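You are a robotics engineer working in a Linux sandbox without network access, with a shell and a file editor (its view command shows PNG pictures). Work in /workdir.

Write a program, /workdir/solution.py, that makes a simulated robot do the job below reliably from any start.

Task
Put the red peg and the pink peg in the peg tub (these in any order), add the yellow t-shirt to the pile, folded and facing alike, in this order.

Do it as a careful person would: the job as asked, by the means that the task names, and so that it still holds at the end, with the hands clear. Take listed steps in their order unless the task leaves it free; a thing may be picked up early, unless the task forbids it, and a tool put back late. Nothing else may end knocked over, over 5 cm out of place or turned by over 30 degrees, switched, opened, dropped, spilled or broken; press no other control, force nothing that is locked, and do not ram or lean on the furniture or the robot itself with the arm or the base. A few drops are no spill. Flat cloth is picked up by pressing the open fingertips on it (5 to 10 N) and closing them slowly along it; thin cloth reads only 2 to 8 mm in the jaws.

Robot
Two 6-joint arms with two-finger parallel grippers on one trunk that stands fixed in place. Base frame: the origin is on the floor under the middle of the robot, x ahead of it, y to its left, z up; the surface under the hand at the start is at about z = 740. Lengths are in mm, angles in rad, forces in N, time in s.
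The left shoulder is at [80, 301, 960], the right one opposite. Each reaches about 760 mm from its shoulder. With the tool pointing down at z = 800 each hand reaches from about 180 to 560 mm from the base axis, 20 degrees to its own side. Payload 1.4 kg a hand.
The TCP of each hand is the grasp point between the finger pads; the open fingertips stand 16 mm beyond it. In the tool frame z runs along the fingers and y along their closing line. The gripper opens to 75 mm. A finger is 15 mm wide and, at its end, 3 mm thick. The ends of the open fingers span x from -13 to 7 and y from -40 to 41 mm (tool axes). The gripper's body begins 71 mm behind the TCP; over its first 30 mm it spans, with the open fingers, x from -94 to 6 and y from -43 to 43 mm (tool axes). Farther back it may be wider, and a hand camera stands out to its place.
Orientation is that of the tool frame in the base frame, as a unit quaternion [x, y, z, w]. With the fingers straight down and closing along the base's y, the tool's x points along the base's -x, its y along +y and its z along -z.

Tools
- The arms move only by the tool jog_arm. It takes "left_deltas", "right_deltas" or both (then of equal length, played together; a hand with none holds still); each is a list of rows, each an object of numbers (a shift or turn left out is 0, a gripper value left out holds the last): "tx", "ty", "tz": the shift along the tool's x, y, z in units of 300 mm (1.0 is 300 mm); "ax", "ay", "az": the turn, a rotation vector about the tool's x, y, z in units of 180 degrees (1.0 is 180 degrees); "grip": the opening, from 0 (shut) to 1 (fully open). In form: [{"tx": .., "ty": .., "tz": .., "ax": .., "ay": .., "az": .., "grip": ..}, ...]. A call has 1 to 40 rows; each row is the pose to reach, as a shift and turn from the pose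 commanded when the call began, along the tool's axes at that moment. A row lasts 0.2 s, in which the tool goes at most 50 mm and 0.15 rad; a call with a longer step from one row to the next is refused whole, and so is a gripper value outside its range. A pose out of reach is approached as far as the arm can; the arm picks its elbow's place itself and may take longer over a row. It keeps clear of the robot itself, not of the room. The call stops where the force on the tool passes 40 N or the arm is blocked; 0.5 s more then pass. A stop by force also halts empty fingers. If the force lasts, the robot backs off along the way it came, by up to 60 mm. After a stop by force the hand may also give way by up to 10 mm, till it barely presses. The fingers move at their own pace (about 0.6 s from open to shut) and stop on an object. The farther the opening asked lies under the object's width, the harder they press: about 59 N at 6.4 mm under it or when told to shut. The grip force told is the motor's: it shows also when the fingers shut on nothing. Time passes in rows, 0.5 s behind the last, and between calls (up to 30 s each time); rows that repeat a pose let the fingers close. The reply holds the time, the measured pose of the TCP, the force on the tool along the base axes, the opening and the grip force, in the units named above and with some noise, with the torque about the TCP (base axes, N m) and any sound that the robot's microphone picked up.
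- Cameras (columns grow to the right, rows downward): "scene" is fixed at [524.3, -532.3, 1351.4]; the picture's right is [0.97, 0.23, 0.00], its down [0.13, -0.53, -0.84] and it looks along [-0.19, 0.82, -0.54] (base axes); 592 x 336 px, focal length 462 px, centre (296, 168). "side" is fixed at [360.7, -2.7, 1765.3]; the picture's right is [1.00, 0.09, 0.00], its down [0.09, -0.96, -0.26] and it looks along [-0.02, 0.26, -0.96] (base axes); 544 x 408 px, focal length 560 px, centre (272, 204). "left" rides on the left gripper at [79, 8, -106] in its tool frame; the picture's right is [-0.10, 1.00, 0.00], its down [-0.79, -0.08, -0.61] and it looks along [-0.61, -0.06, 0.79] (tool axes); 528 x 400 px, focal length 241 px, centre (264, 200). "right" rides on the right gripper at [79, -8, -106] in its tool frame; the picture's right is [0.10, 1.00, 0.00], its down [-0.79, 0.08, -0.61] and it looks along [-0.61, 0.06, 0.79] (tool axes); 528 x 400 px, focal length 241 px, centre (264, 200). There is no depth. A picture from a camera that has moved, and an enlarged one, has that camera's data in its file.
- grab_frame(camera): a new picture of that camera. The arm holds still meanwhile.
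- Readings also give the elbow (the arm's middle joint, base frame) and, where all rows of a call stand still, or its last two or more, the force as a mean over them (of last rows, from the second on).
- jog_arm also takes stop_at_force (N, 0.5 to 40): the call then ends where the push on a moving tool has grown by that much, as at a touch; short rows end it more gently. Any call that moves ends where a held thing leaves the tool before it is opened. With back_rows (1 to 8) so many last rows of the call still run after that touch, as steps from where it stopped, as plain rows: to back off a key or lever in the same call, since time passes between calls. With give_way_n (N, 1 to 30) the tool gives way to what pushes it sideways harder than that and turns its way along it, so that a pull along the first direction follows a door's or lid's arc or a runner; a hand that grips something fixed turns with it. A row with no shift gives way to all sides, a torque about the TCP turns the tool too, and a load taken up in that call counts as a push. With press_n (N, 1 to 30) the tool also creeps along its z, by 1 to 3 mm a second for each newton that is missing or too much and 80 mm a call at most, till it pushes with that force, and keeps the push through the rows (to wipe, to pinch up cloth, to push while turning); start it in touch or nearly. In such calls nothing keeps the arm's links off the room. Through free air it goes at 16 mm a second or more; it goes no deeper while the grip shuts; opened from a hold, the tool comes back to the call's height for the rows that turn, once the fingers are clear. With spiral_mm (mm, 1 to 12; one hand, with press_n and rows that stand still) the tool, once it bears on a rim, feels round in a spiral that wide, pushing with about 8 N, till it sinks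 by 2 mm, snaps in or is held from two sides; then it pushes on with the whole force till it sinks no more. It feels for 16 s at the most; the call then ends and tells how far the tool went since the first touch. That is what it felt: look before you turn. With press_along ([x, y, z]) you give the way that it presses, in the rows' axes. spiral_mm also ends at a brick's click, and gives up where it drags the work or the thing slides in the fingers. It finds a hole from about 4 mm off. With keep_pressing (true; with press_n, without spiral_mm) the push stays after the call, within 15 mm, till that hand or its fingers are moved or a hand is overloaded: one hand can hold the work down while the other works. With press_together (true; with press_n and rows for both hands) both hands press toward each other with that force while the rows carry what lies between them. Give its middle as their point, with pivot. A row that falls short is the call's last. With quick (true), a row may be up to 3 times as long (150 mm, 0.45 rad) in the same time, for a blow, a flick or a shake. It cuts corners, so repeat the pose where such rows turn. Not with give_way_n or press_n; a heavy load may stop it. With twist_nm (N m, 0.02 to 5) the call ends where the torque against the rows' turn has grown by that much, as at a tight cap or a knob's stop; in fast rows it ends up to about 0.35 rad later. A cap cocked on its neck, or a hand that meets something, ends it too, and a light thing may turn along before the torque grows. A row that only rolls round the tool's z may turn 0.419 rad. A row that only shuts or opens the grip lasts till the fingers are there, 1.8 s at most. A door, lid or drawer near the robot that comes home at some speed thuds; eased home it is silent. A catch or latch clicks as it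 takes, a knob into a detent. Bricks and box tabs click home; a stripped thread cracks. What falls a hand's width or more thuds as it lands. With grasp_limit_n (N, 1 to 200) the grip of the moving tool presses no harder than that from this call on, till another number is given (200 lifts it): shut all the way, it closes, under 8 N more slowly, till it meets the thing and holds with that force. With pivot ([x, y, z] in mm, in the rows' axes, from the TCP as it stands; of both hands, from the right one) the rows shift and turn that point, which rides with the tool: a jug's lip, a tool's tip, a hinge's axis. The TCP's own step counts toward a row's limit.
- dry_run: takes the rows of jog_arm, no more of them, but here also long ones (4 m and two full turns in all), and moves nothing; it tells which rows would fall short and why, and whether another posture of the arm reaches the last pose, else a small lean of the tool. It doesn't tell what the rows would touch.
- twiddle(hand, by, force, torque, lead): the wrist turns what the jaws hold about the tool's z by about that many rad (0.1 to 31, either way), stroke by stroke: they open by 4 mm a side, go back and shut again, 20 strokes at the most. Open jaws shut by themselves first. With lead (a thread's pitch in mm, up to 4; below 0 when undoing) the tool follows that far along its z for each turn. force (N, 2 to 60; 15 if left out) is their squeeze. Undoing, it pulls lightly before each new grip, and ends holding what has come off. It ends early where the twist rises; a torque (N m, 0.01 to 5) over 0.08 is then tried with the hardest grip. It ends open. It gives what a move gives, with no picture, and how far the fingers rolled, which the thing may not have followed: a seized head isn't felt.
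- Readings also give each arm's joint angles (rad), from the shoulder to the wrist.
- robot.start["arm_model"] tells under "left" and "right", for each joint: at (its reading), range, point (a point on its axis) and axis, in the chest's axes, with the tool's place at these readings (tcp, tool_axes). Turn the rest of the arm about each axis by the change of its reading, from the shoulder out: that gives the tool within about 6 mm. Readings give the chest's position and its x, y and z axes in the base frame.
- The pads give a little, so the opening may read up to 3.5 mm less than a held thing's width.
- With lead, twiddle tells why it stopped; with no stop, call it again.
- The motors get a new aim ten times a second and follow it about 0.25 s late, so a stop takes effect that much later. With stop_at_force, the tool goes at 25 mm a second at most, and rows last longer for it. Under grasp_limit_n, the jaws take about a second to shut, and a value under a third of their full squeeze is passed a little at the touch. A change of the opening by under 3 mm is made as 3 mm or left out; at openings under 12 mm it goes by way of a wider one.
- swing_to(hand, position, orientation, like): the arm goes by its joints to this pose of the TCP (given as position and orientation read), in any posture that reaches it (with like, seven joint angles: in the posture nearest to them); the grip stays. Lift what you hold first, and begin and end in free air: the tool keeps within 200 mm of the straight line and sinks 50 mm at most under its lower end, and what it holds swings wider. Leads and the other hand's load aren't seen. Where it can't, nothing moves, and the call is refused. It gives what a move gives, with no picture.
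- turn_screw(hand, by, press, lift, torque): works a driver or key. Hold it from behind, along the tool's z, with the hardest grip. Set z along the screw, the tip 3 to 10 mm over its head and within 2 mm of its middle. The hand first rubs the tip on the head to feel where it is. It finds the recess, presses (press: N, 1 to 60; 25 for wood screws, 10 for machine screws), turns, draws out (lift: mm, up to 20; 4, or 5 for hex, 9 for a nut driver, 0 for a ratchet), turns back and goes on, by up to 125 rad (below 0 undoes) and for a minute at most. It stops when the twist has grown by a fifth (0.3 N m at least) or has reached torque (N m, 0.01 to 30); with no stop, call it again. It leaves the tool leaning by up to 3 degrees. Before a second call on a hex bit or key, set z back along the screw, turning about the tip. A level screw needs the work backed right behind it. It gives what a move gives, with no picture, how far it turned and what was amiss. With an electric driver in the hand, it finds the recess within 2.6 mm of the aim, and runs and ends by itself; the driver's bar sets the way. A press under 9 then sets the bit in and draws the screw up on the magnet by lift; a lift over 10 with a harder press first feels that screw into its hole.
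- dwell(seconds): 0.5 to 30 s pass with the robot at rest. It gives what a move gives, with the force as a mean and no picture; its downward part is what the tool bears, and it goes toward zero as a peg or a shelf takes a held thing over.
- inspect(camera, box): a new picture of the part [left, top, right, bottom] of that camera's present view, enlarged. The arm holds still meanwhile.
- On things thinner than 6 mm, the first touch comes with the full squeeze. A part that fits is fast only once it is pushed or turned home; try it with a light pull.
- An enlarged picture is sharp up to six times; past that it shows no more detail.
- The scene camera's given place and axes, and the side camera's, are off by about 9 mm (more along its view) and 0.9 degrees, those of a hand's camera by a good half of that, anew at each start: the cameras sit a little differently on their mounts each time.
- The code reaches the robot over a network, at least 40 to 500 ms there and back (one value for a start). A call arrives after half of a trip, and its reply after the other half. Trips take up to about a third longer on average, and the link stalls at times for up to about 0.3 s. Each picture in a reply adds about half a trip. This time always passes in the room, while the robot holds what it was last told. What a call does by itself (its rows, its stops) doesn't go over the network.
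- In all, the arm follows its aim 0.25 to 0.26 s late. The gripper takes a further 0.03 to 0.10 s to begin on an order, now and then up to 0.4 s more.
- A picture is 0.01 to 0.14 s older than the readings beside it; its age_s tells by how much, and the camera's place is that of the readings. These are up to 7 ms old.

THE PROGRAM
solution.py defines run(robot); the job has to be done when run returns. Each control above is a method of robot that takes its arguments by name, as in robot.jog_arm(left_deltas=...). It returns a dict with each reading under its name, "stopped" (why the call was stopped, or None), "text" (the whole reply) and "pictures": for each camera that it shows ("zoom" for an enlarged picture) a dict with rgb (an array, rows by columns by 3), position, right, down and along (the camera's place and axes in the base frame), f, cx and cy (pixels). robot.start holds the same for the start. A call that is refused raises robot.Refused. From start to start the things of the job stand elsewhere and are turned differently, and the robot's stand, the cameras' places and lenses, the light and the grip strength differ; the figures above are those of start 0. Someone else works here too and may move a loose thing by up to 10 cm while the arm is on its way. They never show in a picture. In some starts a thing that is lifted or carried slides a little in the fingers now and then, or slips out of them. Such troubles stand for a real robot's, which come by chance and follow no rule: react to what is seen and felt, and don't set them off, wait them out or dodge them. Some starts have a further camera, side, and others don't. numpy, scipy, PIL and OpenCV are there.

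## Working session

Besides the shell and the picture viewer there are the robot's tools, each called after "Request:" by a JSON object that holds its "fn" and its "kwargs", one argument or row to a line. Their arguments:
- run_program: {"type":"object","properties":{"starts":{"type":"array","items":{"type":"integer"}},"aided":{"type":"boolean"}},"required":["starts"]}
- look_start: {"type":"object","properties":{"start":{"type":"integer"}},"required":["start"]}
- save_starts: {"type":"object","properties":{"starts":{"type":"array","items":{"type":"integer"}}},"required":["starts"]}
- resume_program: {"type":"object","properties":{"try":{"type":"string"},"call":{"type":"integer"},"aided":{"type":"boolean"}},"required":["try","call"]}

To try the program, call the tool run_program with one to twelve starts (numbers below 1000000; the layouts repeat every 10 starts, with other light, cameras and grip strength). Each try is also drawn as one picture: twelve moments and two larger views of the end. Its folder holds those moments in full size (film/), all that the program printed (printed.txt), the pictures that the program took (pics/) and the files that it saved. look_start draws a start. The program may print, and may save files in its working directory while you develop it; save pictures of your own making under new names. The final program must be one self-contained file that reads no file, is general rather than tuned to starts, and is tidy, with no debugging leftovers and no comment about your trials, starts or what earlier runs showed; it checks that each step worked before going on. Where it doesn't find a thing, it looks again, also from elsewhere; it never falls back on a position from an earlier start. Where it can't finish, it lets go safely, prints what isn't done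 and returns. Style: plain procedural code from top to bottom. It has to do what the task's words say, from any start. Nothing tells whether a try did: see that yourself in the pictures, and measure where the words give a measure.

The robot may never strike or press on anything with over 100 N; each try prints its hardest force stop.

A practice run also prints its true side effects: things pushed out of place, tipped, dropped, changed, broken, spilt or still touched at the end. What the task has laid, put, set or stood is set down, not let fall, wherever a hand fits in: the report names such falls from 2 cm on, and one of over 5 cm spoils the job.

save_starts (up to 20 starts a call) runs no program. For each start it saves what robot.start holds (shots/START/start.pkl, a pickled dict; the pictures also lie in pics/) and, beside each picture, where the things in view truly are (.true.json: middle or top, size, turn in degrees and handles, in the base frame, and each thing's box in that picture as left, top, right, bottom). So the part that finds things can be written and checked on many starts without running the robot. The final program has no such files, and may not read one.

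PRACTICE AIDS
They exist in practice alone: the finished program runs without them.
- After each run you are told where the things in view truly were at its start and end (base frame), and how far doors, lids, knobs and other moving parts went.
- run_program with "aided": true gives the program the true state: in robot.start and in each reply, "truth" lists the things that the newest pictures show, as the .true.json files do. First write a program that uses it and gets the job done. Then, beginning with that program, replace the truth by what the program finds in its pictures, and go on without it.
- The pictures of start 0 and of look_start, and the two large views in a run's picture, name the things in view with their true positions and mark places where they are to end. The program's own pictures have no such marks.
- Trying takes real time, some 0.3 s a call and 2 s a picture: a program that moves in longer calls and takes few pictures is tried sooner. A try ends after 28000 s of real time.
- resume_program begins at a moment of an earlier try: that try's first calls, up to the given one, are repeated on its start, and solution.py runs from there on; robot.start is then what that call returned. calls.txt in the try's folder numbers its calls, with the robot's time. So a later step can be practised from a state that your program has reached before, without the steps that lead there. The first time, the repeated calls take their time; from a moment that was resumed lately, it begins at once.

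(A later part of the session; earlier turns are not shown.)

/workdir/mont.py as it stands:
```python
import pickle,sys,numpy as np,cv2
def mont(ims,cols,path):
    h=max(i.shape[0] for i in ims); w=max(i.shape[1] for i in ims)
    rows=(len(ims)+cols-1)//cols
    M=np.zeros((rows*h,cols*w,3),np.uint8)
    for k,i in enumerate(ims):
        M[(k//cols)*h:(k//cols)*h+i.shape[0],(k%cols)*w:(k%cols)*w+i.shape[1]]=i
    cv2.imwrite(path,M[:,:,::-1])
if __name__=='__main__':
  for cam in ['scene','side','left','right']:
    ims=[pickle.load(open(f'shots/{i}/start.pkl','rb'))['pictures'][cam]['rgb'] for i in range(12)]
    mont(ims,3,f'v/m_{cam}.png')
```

```bash
cd /workdir && for s in 0 1 25 29; do echo == $s; sed -n '/STATE/,$p' runs/023_start$s/log.txt | grep -vE "^\{|view0|truth" | head -18 | cut -c1-220; done; cat rr.py mk.sh; cat clear.py mock.py
```

```text
== 0
STATE 284.4
bundle [296.7 107.1  -0.9] length 221.0 edge [86. 84. 82. 82. 80. 80. 80. 80. 82.]
  lay_on_pile:1029 t=289.0 r=858 |r [311 101 827] e[-3  2 -3] F[-4 -8  0] w38.2 |l [481  98 830] e[-3 -2  0] F[-11   5  -1] w38.1 
  press_down:816 t=290.7 r=867 |r [314  98 758] e[-1 -2 -2] F[1 0 4] w38.2 |l [484 103 760] e[0 3 0] F[ 1 -1  3] w38.1 
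  press_down:818 t=293.0 r=894 |r [316 102 744] e[1 2 2] F[ 0 -1 12] w38.2 |l [486 101 744] e[2 1 2] F[ 2  0 10] w38.1 
  pinch:840 t=295.2 r=919 |r [329  95 747] e[1 9 6] F[1 8 2] w5.4 |l [479  86 747] e[5 3 6] F[10 -2  2] w2.7 
holds {'right': array([ 32.76343082, -17.54785672]), 'left': array([180.17279063, -19.51591623])} [2.7, 5.4]
  lay_on_pile:1045 t=301.1 r=995 |r [331 343 946] e[ -1  -1 -14] F[2 1 4] w2.7 |l [477 342 957] e[-3 -2 -3] F[1 0 4] w2.7 
  lay_on_pile:1047 t=305.9 r=1063 |r [334 160 801] e[1 2 1] F[0 2 4] w2.6 |l [476 159 799] e[-3 -1 -1] F[-2  2  3] w2.7 
laid [2.7, 2.6]
  lay_on_pile:1055 t=309.6 r=1116 |r [339  42 875] e[ 6 10  5] F[ 1  0 -4] w21.4 
  rest:355 t=312.7 r=1153 |r [ 272 -359  930] e[2 1 0] F[-6  3 -4] w21.4 
  lay_on_pile:1053 t=315.5 r=1190 |l [477 159 799] e[-2 -2 -1] F[-12  13   2] w2.6 
  lay_on_pile:1055 t=319.8 r=1226 |l [480  37 870] e[0 3 0] F[-10   8  -2] w21.4 
  rest:355 t=322.7 r=1230 |l [270 361 932] e[0 1 2] F[6 2 1] w21.4 
pile [410. 236.   0. 223. 183.]
  go:339 t=326.2 r=1235 |l [ 363  288 1020] e[-1  0  0] F[-7  2 -6] w75.0 
placed
== 1
STATE 291.5
bundle [265.7 137.3   0.8] length 226.0 edge [100. 100.  98.  98.  96.  96.  94.  94.  94.]
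  lay_on_pile:1029 t=296.3 r=949 |r [282 132 826] e[-2  2 -4] F[-3 -8  0] w37.7 |l [458 134 828] e[ 5 -1 -2] F[-9  4  1] w38.0 
  press_down:816 t=298.0 r=957 |r [281 131 756] e[-3  0 -4] F[1 1 4] w37.7 |l [452 137 759] e[-1  2 -1] F[ 0 -1  3] w38.0 
  settle:323 t=298.8 r=969 |r [286 132 759] e[ 2  1 -1] F[ 3  9 -4] w37.7 
  press_down:818 t=301.1 r=1004 |r [287 131 746] e[3 1 4] F[-2 -2  9] w38.0 |l [454 137 745] e[1 2 3] F[-1  1 10] w38.0 
    > right hand out of reach, approached as far as the arm can: row 7 (row 7: the arm would meet the robot's body; short by 4.0 mm and 0.017 rad)
  pinch:840 t=302.7 r=1034 |r [299 125 745] e[-1  7  1] F[-2  6  9] w6.2 |l [445 122 745] e[0 1 1] F[ 5  1 13] w1.8 
holds {'right': array([ 34.85972222, -19.22703793]), 'left': array([178.93486206, -19.27106883])} [1.8, 6.2]
  lay_on_pile:1045 t=308.8 r=1151 |r [292 373 898] e[ -2  -8 -62] F[1 0 4] w2.5 |l [437 383 938] e[ -2  -1 -22] F[ 1 -1  4] w1.8 
  lay_on_pile:1047 t=313.7 r=1234 |r [298 201 794] e[ 0  4 -6] F[0 5 8] w2.5 |l [433 213 786] e[-10  12 -14] F[0 2 8] w1.8 
laid [1.8, 2.5]
  lay_on_pile:1055 t=317.1 r=1288 |r [302  68 847] e[  0  -3 -23] F[-3 -6 -2] w21.6 
  rest:355 t=320.2 r=1324 |r [ 270 -361  934] e[ 0 -1  4] F[-6  2 -3] w21.6 
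  lay_on_pile:1053 t=322.6 r=1364 |l [431 205 790] e[-11   5 -10] F[-10   8   5] w1.6 
  lay_on_pile:1055 t=326.0 r=1406 |l [440  81 833] e[ -5   7 -37] F[-5  3 -3] w21.6 
  rest:355 t=328.6 r=1410 |l [268 369 915] e[ -2   9 -15] F[6 1 0] w21.6 
pile [375. 274.   1. 221. 181.]
== 25
STATE 300.2
bundle [309.6 115.2   1.3] length 226.0 edge [90. 92. 92. 92. 94. 92. 92. 92. 92.]
  lay_on_pile:1029 t=304.9 r=915 |r [326 110 826] e[-2  1 -4] F[-4 -7  0] w37.8 |l [496 114 828] e[-1 -1 -2] F[-11   5  -1] w38.5 
  press_down:816 t=306.6 r=923 |r [325 107 758] e[-2 -2 -2] F[0 0 5] w37.8 |l [496 118 758] e[-1  3 -2] F[ 0 -1  4] w38.5 
  settle:323 t=307.5 r=931 |r [328 109 760] e[0 0 0] F[-1 -4 -2] w37.8 |l [497 115 760] e[0 0 0] F[-3  2 -2] w38.5 
  press_down:818 t=309.8 r=957 |r [330 110 745] e[2 2 3] F[ 0  0 10] w37.8 |l [496 114 743] e[-1 -1  1] F[-2  3 10] w38.5 
  pinch:840 t=311.5 r=984 |r [343 106 750] e[ 1 10  9] F[2 7 2] w6.5 |l [492 104 745] e[4 6 4] F[12 -1  3] w4.3 
holds {'right': array([ 34.28386899, -18.28418711]), 'left': array([177.21276936, -21.98264957])} [4.3, 6.5]
  lay_on_pile:1045 t=317.5 r=1175 |r [336 357 948] e[  1  -1 -12] F[2 1 4] w2.9 |l [477 356 958] e[-2 -2 -2] F[0 0 4] w4.0 
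  lay_on_pile:1047 t=322.2 r=1317 |r [338 176 803] e[3 3 3] F[0 3 4] w2.9 |l [477 178 800] e[-1  1  0] F[2 0 3] w3.6 
laid [3.6, 2.9]
  lay_on_pile:1055 t=326.0 r=1366 |r [341  49 879] e[ 5 10  9] F[-1  1 -6] w22.0 
  rest:355 t=329.1 r=1404 |r [ 270 -359  930] e[0 1 0] F[-6  3 -4] w22.0 
  lay_on_pile:1053 t=331.0 r=1429 |l [478 170 798] e[ 0 -7 -2] F[-14  10   0] w3.6 
  lay_on_pile:1055 t=334.9 r=1455 |l [485  39 882] e[ 7 -4 12] F[-8  7  1] w21.6 
  rest:355 t=337.9 r=1458 |l [270 363 930] e[-1  3  0] F[6 2 0] w21.6 
pile [414. 250.   0. 221. 183.]
  go:339 t=341.5 r=1462 |l [ 383  297 1019] e[ 1  0 -1] F[-9  3 -6] w74.9 
== 29
STATE 298.5
bundle [304.8 113.9  -1.3] length 226.72400000000198 edge [94. 92. 92. 88. 88. 88. 88. 88. 86.]
  lay_on_pile:1029 t=302.9 r=986 |r [321 109 828] e[-2  2 -2] F[-4 -7  2] w38.1 |l [491 105 828] e[-1  0 -2] F[-12   5  -2] w37.6 
  press_down:816 t=304.6 r=995 |r [320 106 757] e[-2 -1 -3] F[0 1 5] w38.1 |l [493 109 759] e[ 1  4 -1] F[ 0 -1  3] w37.6 
  settle:323 t=305.4 r=1006 |r [323 109 761] e[1 2 1] F[ 1  4 -4] w38.1 |l [494 105 761] e[2 0 1] F[-6  3 -1] w37.6 
  press_down:818 t=307.8 r=1038 |r [325 108 744] e[2 2 2] F[-2 -2 11] w38.1 |l [492 104 744] e[ 0 -1  2] F[ 3  0 10] w37.6 
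  pinch:840 t=309.4 r=1066 |r [336 101 746] e[0 7 5] F[2 7 3] w5.6 |l [487  93 747] e[5 4 6] F[10 -2  6] w6.0 
holds {'right': array([ 34.38390619, -18.3479489 ]), 'left': array([178.01950199, -21.92025459])} [6.0, 5.6]
  lay_on_pile:1045 t=315.4 r=1169 |r [341 352 947] e[  1  -1 -13] F[1 1 3] w2.9 |l [482 351 958] e[-2 -1 -2] F[ 1 -1  5] w5.4 
  lay_on_pile:1047 t=320.1 r=1247 |r [338 172 802] e[1 2 2] F[0 1 4] w2.9 |l [480 171 803] e[-1  1  3] F[1 1 4] w5.4 
laid [5.4, 2.9]
  lay_on_pile:1055 t=323.1 r=1285 |r [340  46 878] e[ 4 11  8] F[-1  1 -4] w21.9 
  rest:355 t=326.1 r=1320 |r [ 271 -357  932] e[1 3 2] F[-7  3 -4] w21.9 
  lay_on_pile:1053 t=328.1 r=1347 |l [479 168 801] e[-2 -3  1] F[-15  10   0] w5.1 
  lay_on_pile:1055 t=331.2 r=1377 |l [479  36 871] e[-1 -1  1] F[ 0  0 -2] w22.1 
  rest:355 t=334.1 r=1380 |l [270 362 932] e[0 2 2] F[7 2 2] w22.1 
pile [418. 245.  -1. 222. 182.]
  go:339 t=337.6 r=1385 |l [ 372  296 1020] e[-1  0  0] F[-8  2 -6] w75.0 
import sys,glob,pickle,cv2,numpy as np,re
from mont import mont
# rr.py cols mm_per_px x0,x1,y0,y1,z run marker...   (marker: text of a log line; takes the view just before it; '$' = last view)
def rect(v,box,res):
    x0,x1,y0,y1,z=box; X,Y=np.meshgrid(np.arange(x1,x0,-res),np.arange(y1,y0,-res),indexing='ij')
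    d=(np.dstack([X,Y,X*0+z])-v['place'])@v['axes']; p=d[...,:2]/np.maximum(d[...,2:],1e-3)*v['f']+v['centre']-.5
    im=cv2.remap(v['rgb'],np.clip(p,-9,9000).astype('f4'),None,cv2.INTER_CUBIC)
    g=200/max(1,np.percentile(im.max(2),90)); im=np.clip(im*g,0,255).astype('u1')
    for x in range(int(x0//50+1)*50,int(x1),50):
        for y in range(int(y0//50+1)*50,int(y1),50): cv2.circle(im,(int((y1-y)/res),int((x1-x)/res)),1,(0,0,255) if y else (255,0,0),-1)
    return im
def views(d,marker):
    last=None; out=[]
    for l in open(d+'/log.txt'):
        m=re.match(r'\s+(view\d+_(left|right))',l)
        if m: last=m.group(1)
        elif last and l.startswith(marker): out.append(last)
    return [last] if marker=='$' else out
if __name__=='__main__':
    cols=int(sys.argv[1]); res=float(sys.argv[2]); box=eval(sys.argv[3]); ims=[]
    for m in sys.argv[5:]:
        for d in sorted(sum((glob.glob(f'runs/{r}*') for r in sys.argv[4].split(',')),[])):
            for n in views(d,m):
                v=pickle.load(open(f'{d}/{n}.pkl','rb')); b=box
                if box[0]<0:
                    p=[float(a) for a in re.search(r'^pile \[(.*)\]',open(d+'/log.txt').read(),re.M).group(1).split()]; b=(p[0]+box[0],p[0]+box[1],p[1]+box[2],p[1]+box[3],box[4])
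                im=rect(v,b,res)
                if box[0]<0:
                    c,s=np.cos(np.radians(p[2])),np.sin(np.radians(p[2])); q=np.array([(-114,-94),(114,-94),(114,94),(-114,94)])@[[c,s],[-s,c]]+p[:2]
                    cv2.polylines(im,[np.c_[(b[3]-q[:,1])/res,(b[1]-q[:,0])/res].astype('i4')],True,(255,0,255),1)
                cv2.putText(im,d[5:].replace('_start',' s')+' '+n[4:7],(4,14),0,.5,(255,255,255)); ims.append(im)
    mont(ims,cols,'v/p.png'); print(len(ims))
#!/bin/sh
cd /workdir/src && cat a_head.py b_arm.py c_see.py d_pegs.py $(ls e_*.py 2>/dev/null) z_dev.py $1 > ../solution.py && python3 -m py_compile ../solution.py
import pickle,numpy as np
from scipy.spatial.distance import cdist
def grid(x,y,z,n=(5,5,3)): return np.stack(np.meshgrid(np.linspace(*x,n[0]),np.linspace(*y,n[1]),np.linspace(*z,n[2])),-1).reshape(-1,3)
def hand(w):
    P=[grid((-94,6),(-50,50),(-101,-71),(8,8,3)),grid((-80,-8),(-36,36),(-200,-101),(5,5,6)),grid((67,93),(-20,20),(-120,-94),(3,3,3)),grid((-10,70),(-5,5),(-125,-112),(8,2,2))]
    for z,x,t in ((16,-13,3),(-10,-20,10),(-35,-35,18),(-55,-60,25)):
        for s in (-1,1): P.append(grid((x,7),(s*w/2,s*(w/2+t)),(z,z),(4,2,1)))
    return np.vstack(P)
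data=pickle.load(open('poses.pkl','rb'))
for key,calls in data.items():
    print('==',key)
    for name,rs in calls:
        best=(999,); low=(999,); st=(999,)
        for r in rs:
            P={h:r[h][0]+hand(r[h][2]*75)@r[h][1].T for h in r}
            d=cdist(P['left'],P['right']).min()
            if d<best[0]: best=(round(d),[r[h][0].round().astype(int).tolist() for h in r])
            for h in r:
                B=P[h][:-64]; z=B[:,2].min()-740
                if z<low[0]: low=(round(z),h)
                B=B[B[:,2]<830]
                if len(B) and B[:,0].min()<st[0]: st=(round(B[:,0].min()),h)
        if best[0]<35 or low[0]<25 or st[0]<176: print(name,'hands',best,'low',low,'minx',st)
import pickle,sys,os,numpy as np,cv2,time
os.makedirs('/tmp/w',exist_ok=True); os.chdir('/tmp/w'); sys.path.insert(0,'/workdir')
import solution as S
from scipy.spatial.transform import Rotation as Rot
POSES=[]
class Mock:
    def __init__(s,i):
        s.start=pickle.load(open(f'/workdir/shots/{i}/start.pkl','rb')); s.t=0; s.shapes=[]; s.minx=999; s.held=3
    def init(s):
        s.q={h:S.joints(h) for h in S.HANDS}; s.c={h:S.chain(h,s.q[h])[:2] for h in S.HANDS}; s.g={h:75 for h in S.HANDS}
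    def reply(s):
        r=dict(time=round(s.t,1),stopped=None,text='')
        for h in S.HANDS:
            q=np.zeros(7); q[S.arms[h]['used']]=S.arms[h]['q'] if 0 else s.q[h]; p,R=S.chain(h,s.q[h])[:2]
            r.update({h+'_joint angles':q,h+'_position':p,h+'_orientation':Rot.from_matrix(R).as_quat(),h+'_force':[0,0,0],h+'_grip_width':max(s.g[h],s.held)})
        return r
    def jog_arm(s,**k):
        n=0; got={}
        for h in S.HANDS:
            rows=k.get(h+'_deltas')
            if not rows: continue
            assert len(rows)<=40; n=len(rows); p0,R0=s.c[h]; lp,lR=p0,R0
            for r in rows:
                p=p0+R0@np.array([r['tx'],r['ty'],r['tz']])*300; R=R0@S.rotation(np.array([r['ax'],r['ay'],r['az']])*np.pi)
                assert np.linalg.norm(p-lp)<=50 and np.linalg.norm(S.rotation_vector(R@lR.T))<=.15; assert 0<=r['grip']<=1
                lp,lR=p,R; s.g[h]=r['grip']*75
                got.setdefault(h,[]).append((p,R,r['grip']))
                cam=p+R@S.CAMERA
                if cam[2]<900 and cam[0]<186: S.say('   !! camera',h,cam.round(),p.round())
            s.c[h]=(p,R); s.last[h]=True
        f=sys._getframe(2); POSES.append((f'{f.f_code.co_name}:{f.f_lineno}',[{h:got[h][i] if h in got else (*s.c[h],s.g[h]/75) for h in S.HANDS} for i in range(n)]))
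        s.t+=n*.2+.5; return s.reply()
    def dwell(s,seconds): s.t+=seconds; return s.reply()
    def dry_run(s,**k): return dict(text='ok')
    def grab_frame(s,camera):
        p=s.start['pictures'][camera]
        if camera not in S.HANDS: return dict(pictures={camera:p})
        R0=S.from_quaternion(s.start[camera+'_orientation']); t,R=S.chain(camera,s.q[camera])[:2]; T=R@R0.T
        o=dict(p,position=t+T@(np.array(p['position'])-s.start[camera+'_position']),**{k:T@p[k] for k in('right','down','along')})
        v=dict(link=None,place=o['position'],axes=np.array([o['right'],o['down'],o['along']]).T,f=p['f'],centre=np.array([p['cx'],p['cy']]))
        im=np.full(p['rgb'].shape,160,'u1')
        for poly,z,col in s.shapes: cv2.fillPoly(im,[np.clip(S.project(v,np.c_[poly,np.full(len(poly),z)]),-5000,5000).round().astype('i4')],col)
        o['rgb']=im; return dict(pictures={camera:o})
def setup(i):
    m=S.robot=Mock(i); S.whites.clear(); S.now.clear(); S.set_up_arms(); m.init(); m.last={}
    S.SAG=S.SAG*0; S.whites.update(left=np.ones(3),right=np.ones(3))
    for h in S.HANDS: S.restart_from_reading(h)
    tr=S.trace
    def trace(paths):
        for h in paths: m.q[h]=S.arms[h]['q']
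        S.now.update(m.reply())
        s=f"  {sys._getframe(2).f_code.co_name}:{sys._getframe(2).f_lineno} t={S.now['time']}"
        for h in paths: p,R=S.pose(h); s+=f" |{h[0]} {p.round().astype(int)} tilt {np.degrees(np.arccos(-R[2,2])):.0f} q3 {m.q[h][2]:.2f}"
        S.say(s)
    S.trace=trace
    return m
Y=(220,190,40)
def box(a,b,c,d): return np.array([(a,c),(b,c),(b,d),(a,d)],float)
if __name__=='__main__':
  S.say=lambda *a: print(*a); S.devlook=lambda *a:None; out={}
  for x0,yc,pile in ((259,150,(397,542,14)),(200,150,(351,541,0)),(209,100,(378,548,-11)),(245,50,(391,433,8))):
    m=setup(0); S.rest(*S.HANDS); frame=np.array([x0,yc,0.]); goal=np.array([255,max(20,frame[1]-122),0]); POSES.clear(); pile=np.array(pile+(220,185),float)
    try:
        S.fold_right_sleeve(frame,goal); goal=S.fold_left_side(goal)
        m.shapes=[(S.to_base(goal,box(0,449,-166,92)),746,Y)]
        points=S.yellow_outline([S.look_at_shirt(goal,(225,-20))],goal,746); S.rest('left')
        m.shapes=[(S.to_base(goal,box(150,270,-166,92)),746,Y)]
        f=S.fold_in_half(goal,points); S.rest(*S.HANDS)
        m.shapes=[(S.to_base(f,box(0,232,-166,92)),754,Y)]
        corner,length=S.measure_bundle(S.look_at_shirt(f,(115,0)),f)
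        work=np.r_[S.to_base(corner,(114,S.V['gap']+95)),corner[2]]
        S.push_pile(pile,work); S.look_from_above('left',work,work[2]-85,1010); S.look_at_shirt(f,(115,0)); S.rest('left')
        S.lay_on_pile(corner,length,work); S.rest('left'); S.look_from_above('left',work,work[2]-85,1020); S.rest('left'); S.go('right',S.at(S.to_base(work,(0,-235)),860),S.tool(work[2]+80,35)); S.rest('right'); S.push_pile(work,pile); S.rest('left')
    except S.Failed:
        import traceback; traceback.print_exc(file=sys.stdout)
    out[(x0,yc)]=list(POSES)
  pickle.dump(out,open('/workdir/poses.pkl','wb'))
```

```bash
cd /workdir && python3 rr.py 6 2.0 200,760,-260,260,745 023 strip; for s in 1 12 16; do echo == $s; sed -n '/^left \[/,/^bundle/p' runs/023_start$s/log.txt | grep -vE "^\{|view0|truth|  go:|rest:|settle" | cut -c1-200; done
```

```text
12
== 1
left []
  take_side:893 t=161.0 r=197 |r [ 538 -155  808] e[ 5  0 -4] F[-14  -4  -2] w27.6 |l [291 -63 809] e[-4 -1 -3] F[-4  6  1] w32.0 
  press_down:816 t=162.4 r=199 |r [ 530 -158  759] e[-2 -3 -1] F[0 1 4] w27.6 |l [291 -60 757] e[-4  2 -3] F[0 0 4] w32.0 
  press_down:818 t=165.5 r=217 |r [ 530 -155  738] e[-3  1 -4] F[-14  -4   9] w27.6 |l [294 -61 744] e[-1  1  2] F[-2  1 11] w31.7 
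  pinch:840 t=167.2 r=262 |r [ 530 -148  739] e[-1 -6 -2] F[-14  -7   5] w2.3 |l [303 -61 743] e[ -5 -10   2] F[-2 -4  8] w1.8 
holds {'right': array([ 330.99735095, -234.77823793]), 'left': array([ 108.20737183, -149.35350131])} [1.8, 2.3]
  drag:901 t=169.8 r=299 |r [ 554 -176  751] e[-32  44   1] F[2 1 0] w2.3 |l [331 -91 751] e[-32  43   1] F[1 0 0] w0.2 stopped in row 6 (left hand): the held thing left the tool; the commanded pose i
  let_go:920 t=171.8 r=318 |l [306 -69 827] e[-2 -5  1] F[ 6 -6 -1] w24.2 
laid [24.2, 2.3]
  fold_right_sleeve:930 t=179.0 r=402 |r [581 -76 751] e[-5  0 -5] F[-16  -8   2] w2.3 
  let_go:920 t=181.7 r=424 |r [520 -84 834] e[-2  1  3] F[11  4  1] w24.4 
laid [24.2, 24.4]
goal [255  15   0] frame [229.3  26.9   3. ] 1.0
  take_side:893 t=200.1 r=446 |l [554 294 812] e[1 1 0] F[-12   0   0] w28.1 |r [287 190 808] e[-3  0 -4] F[ -5 -12   0] w32.2 
  press_down:816 t=201.5 r=449 |l [551 294 760] e[-1  1  0] F[0 0 4] w28.1 |r [286 188 756] e[-4 -3 -4] F[1 1 3] w32.2 
  press_down:818 t=204.6 r=465 |l [552 295 741] e[ 0  2 -1] F[-10  -1   9] w27.8 |r [290 190 744] e[0 0 2] F[-2 -1 11] w32.2 
  pinch:840 t=206.3 r=492 |l [553 287 743] e[2 8 2] F[15  4  4] w2.5 |r [299 188 745] e[-4  7  4] F[ 2 12  1] w2.5 
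holds {'left': array([334.52642479, 237.31599035]), 'right': array([ 80.99124084, 149.58619741])} [2.5, 2.5]
  drag:901 t=207.3 r=504 |l [550 291 748] e[-1  2 -2] F[ 6 -1 -5] w2.5 |r [300 194 753] e[-2  6  3] F[ -4 -12   2] w2.5 
  fold_left_side:939 t=213.4 r=570 |l [564   9 754] e[-1  0 -2] F[-16   9   2] w2.5 |r [308  82 755] e[ 0 -1 -1] F[0 1 4] w2.5 
  let_go:920 t=216.0 r=599 |l [508  23 832] e[ 2 -3  1] F[12 -6  0] w23.7 |r [288  35 834] e[2 3 3] F[ 5  7 -2] w23.5 
laid [23.7, 23.5]
strip [88. 94. 94. 94. 96. 96. 96. 94. 94. 94. 92.]
  fold_in_half:956 t=231.9 r=622 |l [232 112 851] e[-1  0  1] F[-4  4  0] w29.7 |r [ 250 -108  849] e[-2 -3 -1] F[-5 -5 -1] w29.4 
  press_down:816 t=233.5 r=627 |l [229 113 759] e[-4  2 -1] F[1 1 4] w29.7 |r [ 248 -109  758] e[-4 -4 -2] F[ 3 -2  4] w29.4 
  press_down:818 t=237.5 r=668 |l [232 113 743] e[-2  1  1] F[-1  1 15] w29.4 |r [ 250 -108  742] e[-2 -3  0] F[ 0  1 12] w29.4 
  pinch:840 t=239.1 r=695 |l [247 109 743] e[-2 -3  2] F[-7  2  9] w4.1 |r [ 260 -104  742] e[-7  0  1] F[-7 -3 11] w1.8 
holds {'left': array([21.62133689, 77.51864092]), 'right': array([  28.36661662, -143.56800585])} [4.1, 1.8]
  fold_in_half:961 t=242.4 r=755 |l [ 255  112 1005] e[ 5 -1  3] F[-3 -1 -4] w4.1 |r [ 266 -105 1004] e[4 3 2] F[-6 -1 -4] w1.8 
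neck 269.5 held 24.99397675156624
  fold_in_half:975 t=249.8 r=864 |l [447 124 757] e[-4  0  0] F[-8  2  4] w4.1 |r [458 -96 754] e[-4  0 -3] F[-9 -3  3] w1.8 
laid [4.1, 1.8]
  fold_in_half:983 t=252.4 r=890 |l [418 168 851] e[3 1 4] F[ 6 -4 -1] w24.2 |r [ 431 -143  852] e[0 1 5] F[5 5 0] w23.7 
bundle [266.7 137.7   0.7] length 227.0 edge [100. 100.  98.  96.  96.  96.  96.  94.  94.]
== 12
left []
  take_side:893 t=145.3 r=188 |r [ 574 -204  811] e[ 2  1 -1] F[-17  -4  -1] w26.0 |l [ 292 -115  810] e[-3 -2 -2] F[-3  8  1] w30.2 
  press_down:816 t=146.7 r=190 |r [ 571 -208  760] e[-2 -2  0] F[0 0 3] w26.0 |l [ 294 -111  758] e[-2  1 -2] F[-1  1  4] w30.2 
  press_down:818 t=148.9 r=203 |r [ 571 -207  736] e[-2 -2 -6] F[11  2 10] w26.0 |l [ 293 -113  745] e[-2  0  3] F[-1  4 13] w30.2 
  pinch:840 t=151.0 r=238 |r [ 570 -197  737] e[-1 -5 -4] F[ 1 -2 10] w1.0 |l [ 302 -114  746] e[ -5 -11   5] F[ 0 -8  4] w0.0 
MISSED ['right', 'left']
  pinch:845 t=152.9 r=256 |r [ 572 -194  771] e[ 1 -2 -1] F[ 0 -2 -5] w20.0 |l [ 306 -107  775] e[-1 -4  3] F[ 0 -2 -4] w20.0 
  press_down:816 t=154.6 r=261 |r [ 572 -207  759] e[-1 -3 -1] F[2 1 4] w30.2 |l [ 292 -113  758] e[-4 -1 -2] F[2 0 4] w34.1 
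  press_down:818 t=157.6 r=285 |r [ 570 -207  737] e[-3 -3 -5] F[7 3 9] w30.2 |l [ 295 -113  746] e[-1 -1  4] F[-2 -1 14] w33.8 
  pinch:840 t=159.2 r=303 |r [ 569 -197  736] e[-1 -8 -5] F[-15  -5   9] w2.6 |l [ 304 -112  746] e[ -5 -11   5] F[ 1 -8  2] w0.0 
MISSED ['left']
  pinch:845 t=160.6 r=316 |l [ 310 -103  774] e[ 1 -2  2] F[-1  0 -5] w20.0 
  press_down:816 t=162.0 r=327 |l [ 292 -112  757] e[-5 -1 -3] F[1 0 4] w38.0 
  press_down:818 t=165.1 r=360 |l [ 295 -112  747] e[-2  0  5] F[-2  1 14] w37.7 
  pinch:840 t=166.7 r=379 |l [ 308 -108  747] e[-4 -9  6] F[ 1 -7  3] w1.8 
holds {'right': array([ 331.48694755, -236.87178768]), 'left': array([  72.07304451, -147.55309529])} [1.8, 2.6]
  drag:901 t=168.3 r=398 |r [ 586 -222  749] e[ 0  0 -1] F[-18  -1   1] w2.6 |l [ 323 -137  751] e[-4 -5  1] F[-5 10  2] w1.8 
  let_go:920 t=171.4 r=427 |l [ 307 -109  831] e[ 1 -4  6] F[ 5 -7  0] w23.7 
laid [23.7, 2.6]
  fold_right_sleeve:930 t=178.5 r=489 |r [585 -73 754] e[-2  1 -2] F[-16  -8   2] w2.6 
  let_go:920 t=182.1 r=511 |r [523 -81 836] e[0 3 5] F[12  5  1] w23.7 
laid [23.7, 23.7]
goal [255  15   0] frame [245.2   4.6   1.8] 0.9951573849878934
  take_side:893 t=200.2 r=535 |l [569 264 806] e[-4 -1 -6] F[-18   1  -1] w26.0 |r [290 168 809] e[-2  1 -3] F[ -4 -10   0] w29.6 
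  press_down:816 t=201.6 r=537 |l [573 268 759] e[ 0  3 -1] F[0 0 3] w26.0 |r [289 165 757] e[-3 -2 -3] F[0 0 4] w29.6 
  press_down:818 t=204.9 r=557 |l [572 269 739] e[-1  3 -3] F[-12   0   8] w26.0 |r [292 168 746] e[0 1 4] F[ 0 -1 13] w29.4 
  pinch:840 t=206.7 r=580 |l [573 257 742] e[1 5 1] F[11  2  7] w1.8 |r [298 168 747] e[-6 10  6] F[ 1 10  3] w1.3 
holds {'left': array([333.19033255, 240.39040377]), 'right': array([ 63.41604079, 152.66316258])} [1.8, 1.3]
  drag:901 t=208.2 r=603 |l [567 265 747] e[-3  1 -3] F[17 -2 -3] w1.8 |r [298 171 749] e[-5  3 -1] F[-4 -9  2] w0.0 
  fold_left_side:939 t=214.6 r=714 |l [577 -22 753] e[-3  1 -3] F[-16  10   2] w1.8 |r [306  55 754] e[-1 -1 -2] F[0 1 5] w0.0 
  let_go:920 t=217.2 r=735 |l [523  -9 839] e[ 1 -5  8] F[11 -6  0] w23.9 |r [286   9 834] e[2 3 3] F[ 4  6 -2] w23.9 
laid [23.9, 23.9]
strip [100. 110. 108. 100.  92.  90.  90.  90.  90.  90.  90.]
  fold_in_half:956 t=232.6 r=757 |l [257 105 850] e[ 0 -2  0] F[-5  6  0] w25.5 |r [ 267 -131  850] e[1 0 0] F[-4 -5  0] w27.0 
  press_down:816 t=234.2 r=759 |l [253 109 760] e[-4  1  0] F[ 1 -1  4] w25.5 |r [ 263 -134  759] e[-4 -3 -1] F[ 1 -2  4] w27.0 
  press_down:818 t=238.0 r=783 |l [256 108 743] e[-1  0  1] F[-2  0 13] w25.5 |r [ 263 -133  741] e[-3 -2 -1] F[ 2  2 10] w26.8 
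  pinch:840 t=239.6 r=803 |l [262 107 743] e[-8 -1  2] F[-6  2 10] w2.1 |r [ 272 -133  741] e[-7 -2  0] F[-7 -3  8] w2.3 
holds {'left': array([26.85247138, 94.57443498]), 'right': array([  26.5937394 , -146.10064298])} [2.1, 2.3]
  fold_in_half:961 t=242.9 r=837 |l [ 270  107 1005] e[ 1 -1  3] F[-1 -3 -4] w2.1 |r [ 279 -131 1004] e[2 1 2] F[-4  1 -4] w2.3 
neck 273.5 held 26.723105391578546
  fold_in_half:975 t=249.8 r=901 |l [468 113 755] e[-3 -1 -2] F[-9  4  2] w2.1 |r [ 477 -125  755] e[-2  1 -2] F[-10  -3   2] w2.3 
laid [2.1, 2.3]
  fold_in_half:983 t=252.6 r=923 |l [437 158 850] e[1 0 3] F[ 8 -4  1] w24.2 |r [ 447 -172  850] e[1 0 3] F[8 4 1] w24.2 
bundle [287.5 120.3   9.4] length 230.0 edge [102. 104. 116. 126. 126. 126. 124. 124. 124.]
== 16
left []
  take_side:893 t=151.8 r=252 |r [525 -94 810] e[ 0  4 -2] F[-4 -2  0] w26.1 |l [282  11 806] e[-6  6 -6] F[-5  7  1] w30.4 
  press_down:816 t=153.3 r=254 |r [ 524 -101  755] e[-1 -3 -5] F[2 2 2] w26.1 |l [283  12 755] e[-5  6 -5] F[1 0 5] w30.4 
  press_down:818 t=157.1 r=272 |r [ 523 -100  737] e[-3 -2 -5] F[-6 -3  7] w26.1 |l [288   6 742] e[1 0 0] F[-1  2 14] w30.4 
  pinch:840 t=158.7 r=300 |r [522 -93 738] e[-3 -8 -3] F[-14  -8   5] w2.0 |l [292   6 741] e[-7 -8  0] F[-7  0 16] w2.0 
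holds {'right': array([ 331.81117407, -239.5968546 ]), 'left': array([ 104.80567088, -151.30494916])} [2.0, 2.0]
  drag:901 t=161.8 r=362 |r [ 584 -191  751] e[-3 -1  1] F[-7  0  2] w2.0 |l [356 -99 745] e[-4  2 -5] F[-5 10  3] w2.0 
  let_go:920 t=164.4 r=391 |l [315 -50 824] e[-3  2 -1] F[ 5 -6 -2] w24.2 
laid [24.2, 2.0]
  fold_right_sleeve:930 t=172.1 r=462 |r [583 -40 750] e[-3 -3 -6] F[2 0 2] w2.0 
  let_go:920 t=174.7 r=485 |r [524 -51 833] e[-2 -1  2] F[11  6  0] w24.2 
laid [24.2, 24.2]
goal [255.          49.72300126   0.        ] frame [237.9  38.3   2.6] 0.9837209302325581
  take_side:893 t=192.6 r=505 |l [568 306 815] e[6 2 3] F[-18   0  -2] w26.1 |r [289 203 811] e[-1  1 -1] F[ -5 -11  -1] w30.0 
  press_down:816 t=194.0 r=507 |l [566 306 766] e[4 2 6] F[ 1 -1  3] w26.1 |r [288 200 757] e[-2 -1 -3] F[1 1 5] w30.0 
  press_down:818 t=197.8 r=523 |l [565 305 742] e[2 1 0] F[ 6  0 10] w26.1 |r [288 202 742] e[-2  0  0] F[-1 -2 10] w30.0 
  pinch:840 t=199.4 r=549 |l [565 296 744] e[4 6 3] F[15  3  2] w2.3 |r [295 201 742] e[-7  9  1] F[ 1 11  2] w2.7 
holds {'left': array([336.92693341, 238.52351925]), 'right': array([ 68.92642498, 151.71203135])} [2.3, 2.7]
  drag:901 t=200.4 r=564 |l [565 300 753] e[2 0 3] F[-7 -3 -1] w2.3 |r [296 207 755] e[-3  6  5] F[ -4 -11   3] w2.7 
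  fold_left_side:939 t=206.6 r=644 |l [572  19 753] e[-4  1 -3] F[0 0 4] w2.3 |r [305  91 755] e[ 0  0 -1] F[0 1 4] w2.7 
  let_go:920 t=209.7 r=683 |l [514  32 832] e[-3 -1  1] F[13 -6  0] w23.4 |r [285  42 832] e[1 2 1] F[ 4  7 -3] w23.8 
laid [23.4, 23.8]
strip [78. 82. 86. 88. 88. 90. 92. 92. 94. 92. 94.]
  fold_in_half:956 t=225.3 r=705 |l [237 114 848] e[ 1  4 -2] F[0 3 2] w26.1 |r [274 -84 849] e[ 1  2 -1] F[-5 -5 -1] w26.5 
  press_down:816 t=226.9 r=709 |l [233 118 756] e[-3  7 -4] F[2 2 5] w26.1 |r [272 -88 759] e[-2 -3 -1] F[ 2 -1  5] w26.5 
  press_down:818 t=230.8 r=737 |l [236 113 742] e[0 2 0] F[ 0  0 19] w26.1 |r [270 -87 741] e[-3 -2 -1] F[ 2  0 11] w26.5 
  pinch:840 t=232.9 r=765 |l [247 112 743] e[-1  0  2] F[-8  3 14] w3.1 |r [277 -86 741] e[-9 -1  0] F[-8 -3 10] w2.3 
holds {'left': array([14.13339566, 66.98242183]), 'right': array([  39.66469612, -134.83745037])} [3.1, 2.3]
  fold_in_half:961 t=236.3 r=811 |l [261 117 999] e[ 0  3 -3] F[-8  1 -5] w2.7 |r [ 272  -86 1003] e[1 1 1] F[-7 -2 -4] w2.3 
neck 276.5 held 26.899045888748
  fold_in_half:975 t=243.4 r=890 |l [463 123 756] e[-3 -1 -1] F[-9  3  3] w2.7 |r [472 -76 756] e[-3  2 -1] F[-8 -3  3] w2.3 
laid [2.7, 2.3]
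  fold_in_half:983 t=246.2 r=917 |l [434 168 852] e[4 0 5] F[ 7 -4  1] w23.8 |r [ 445 -122  849] e[2 2 2] F[7 5 0] w24.6 
bundle [297.4 137.4  -2.4] length 222.0 edge [90. 84. 82. 80. 80. 78. 78. 74. 72.]
```

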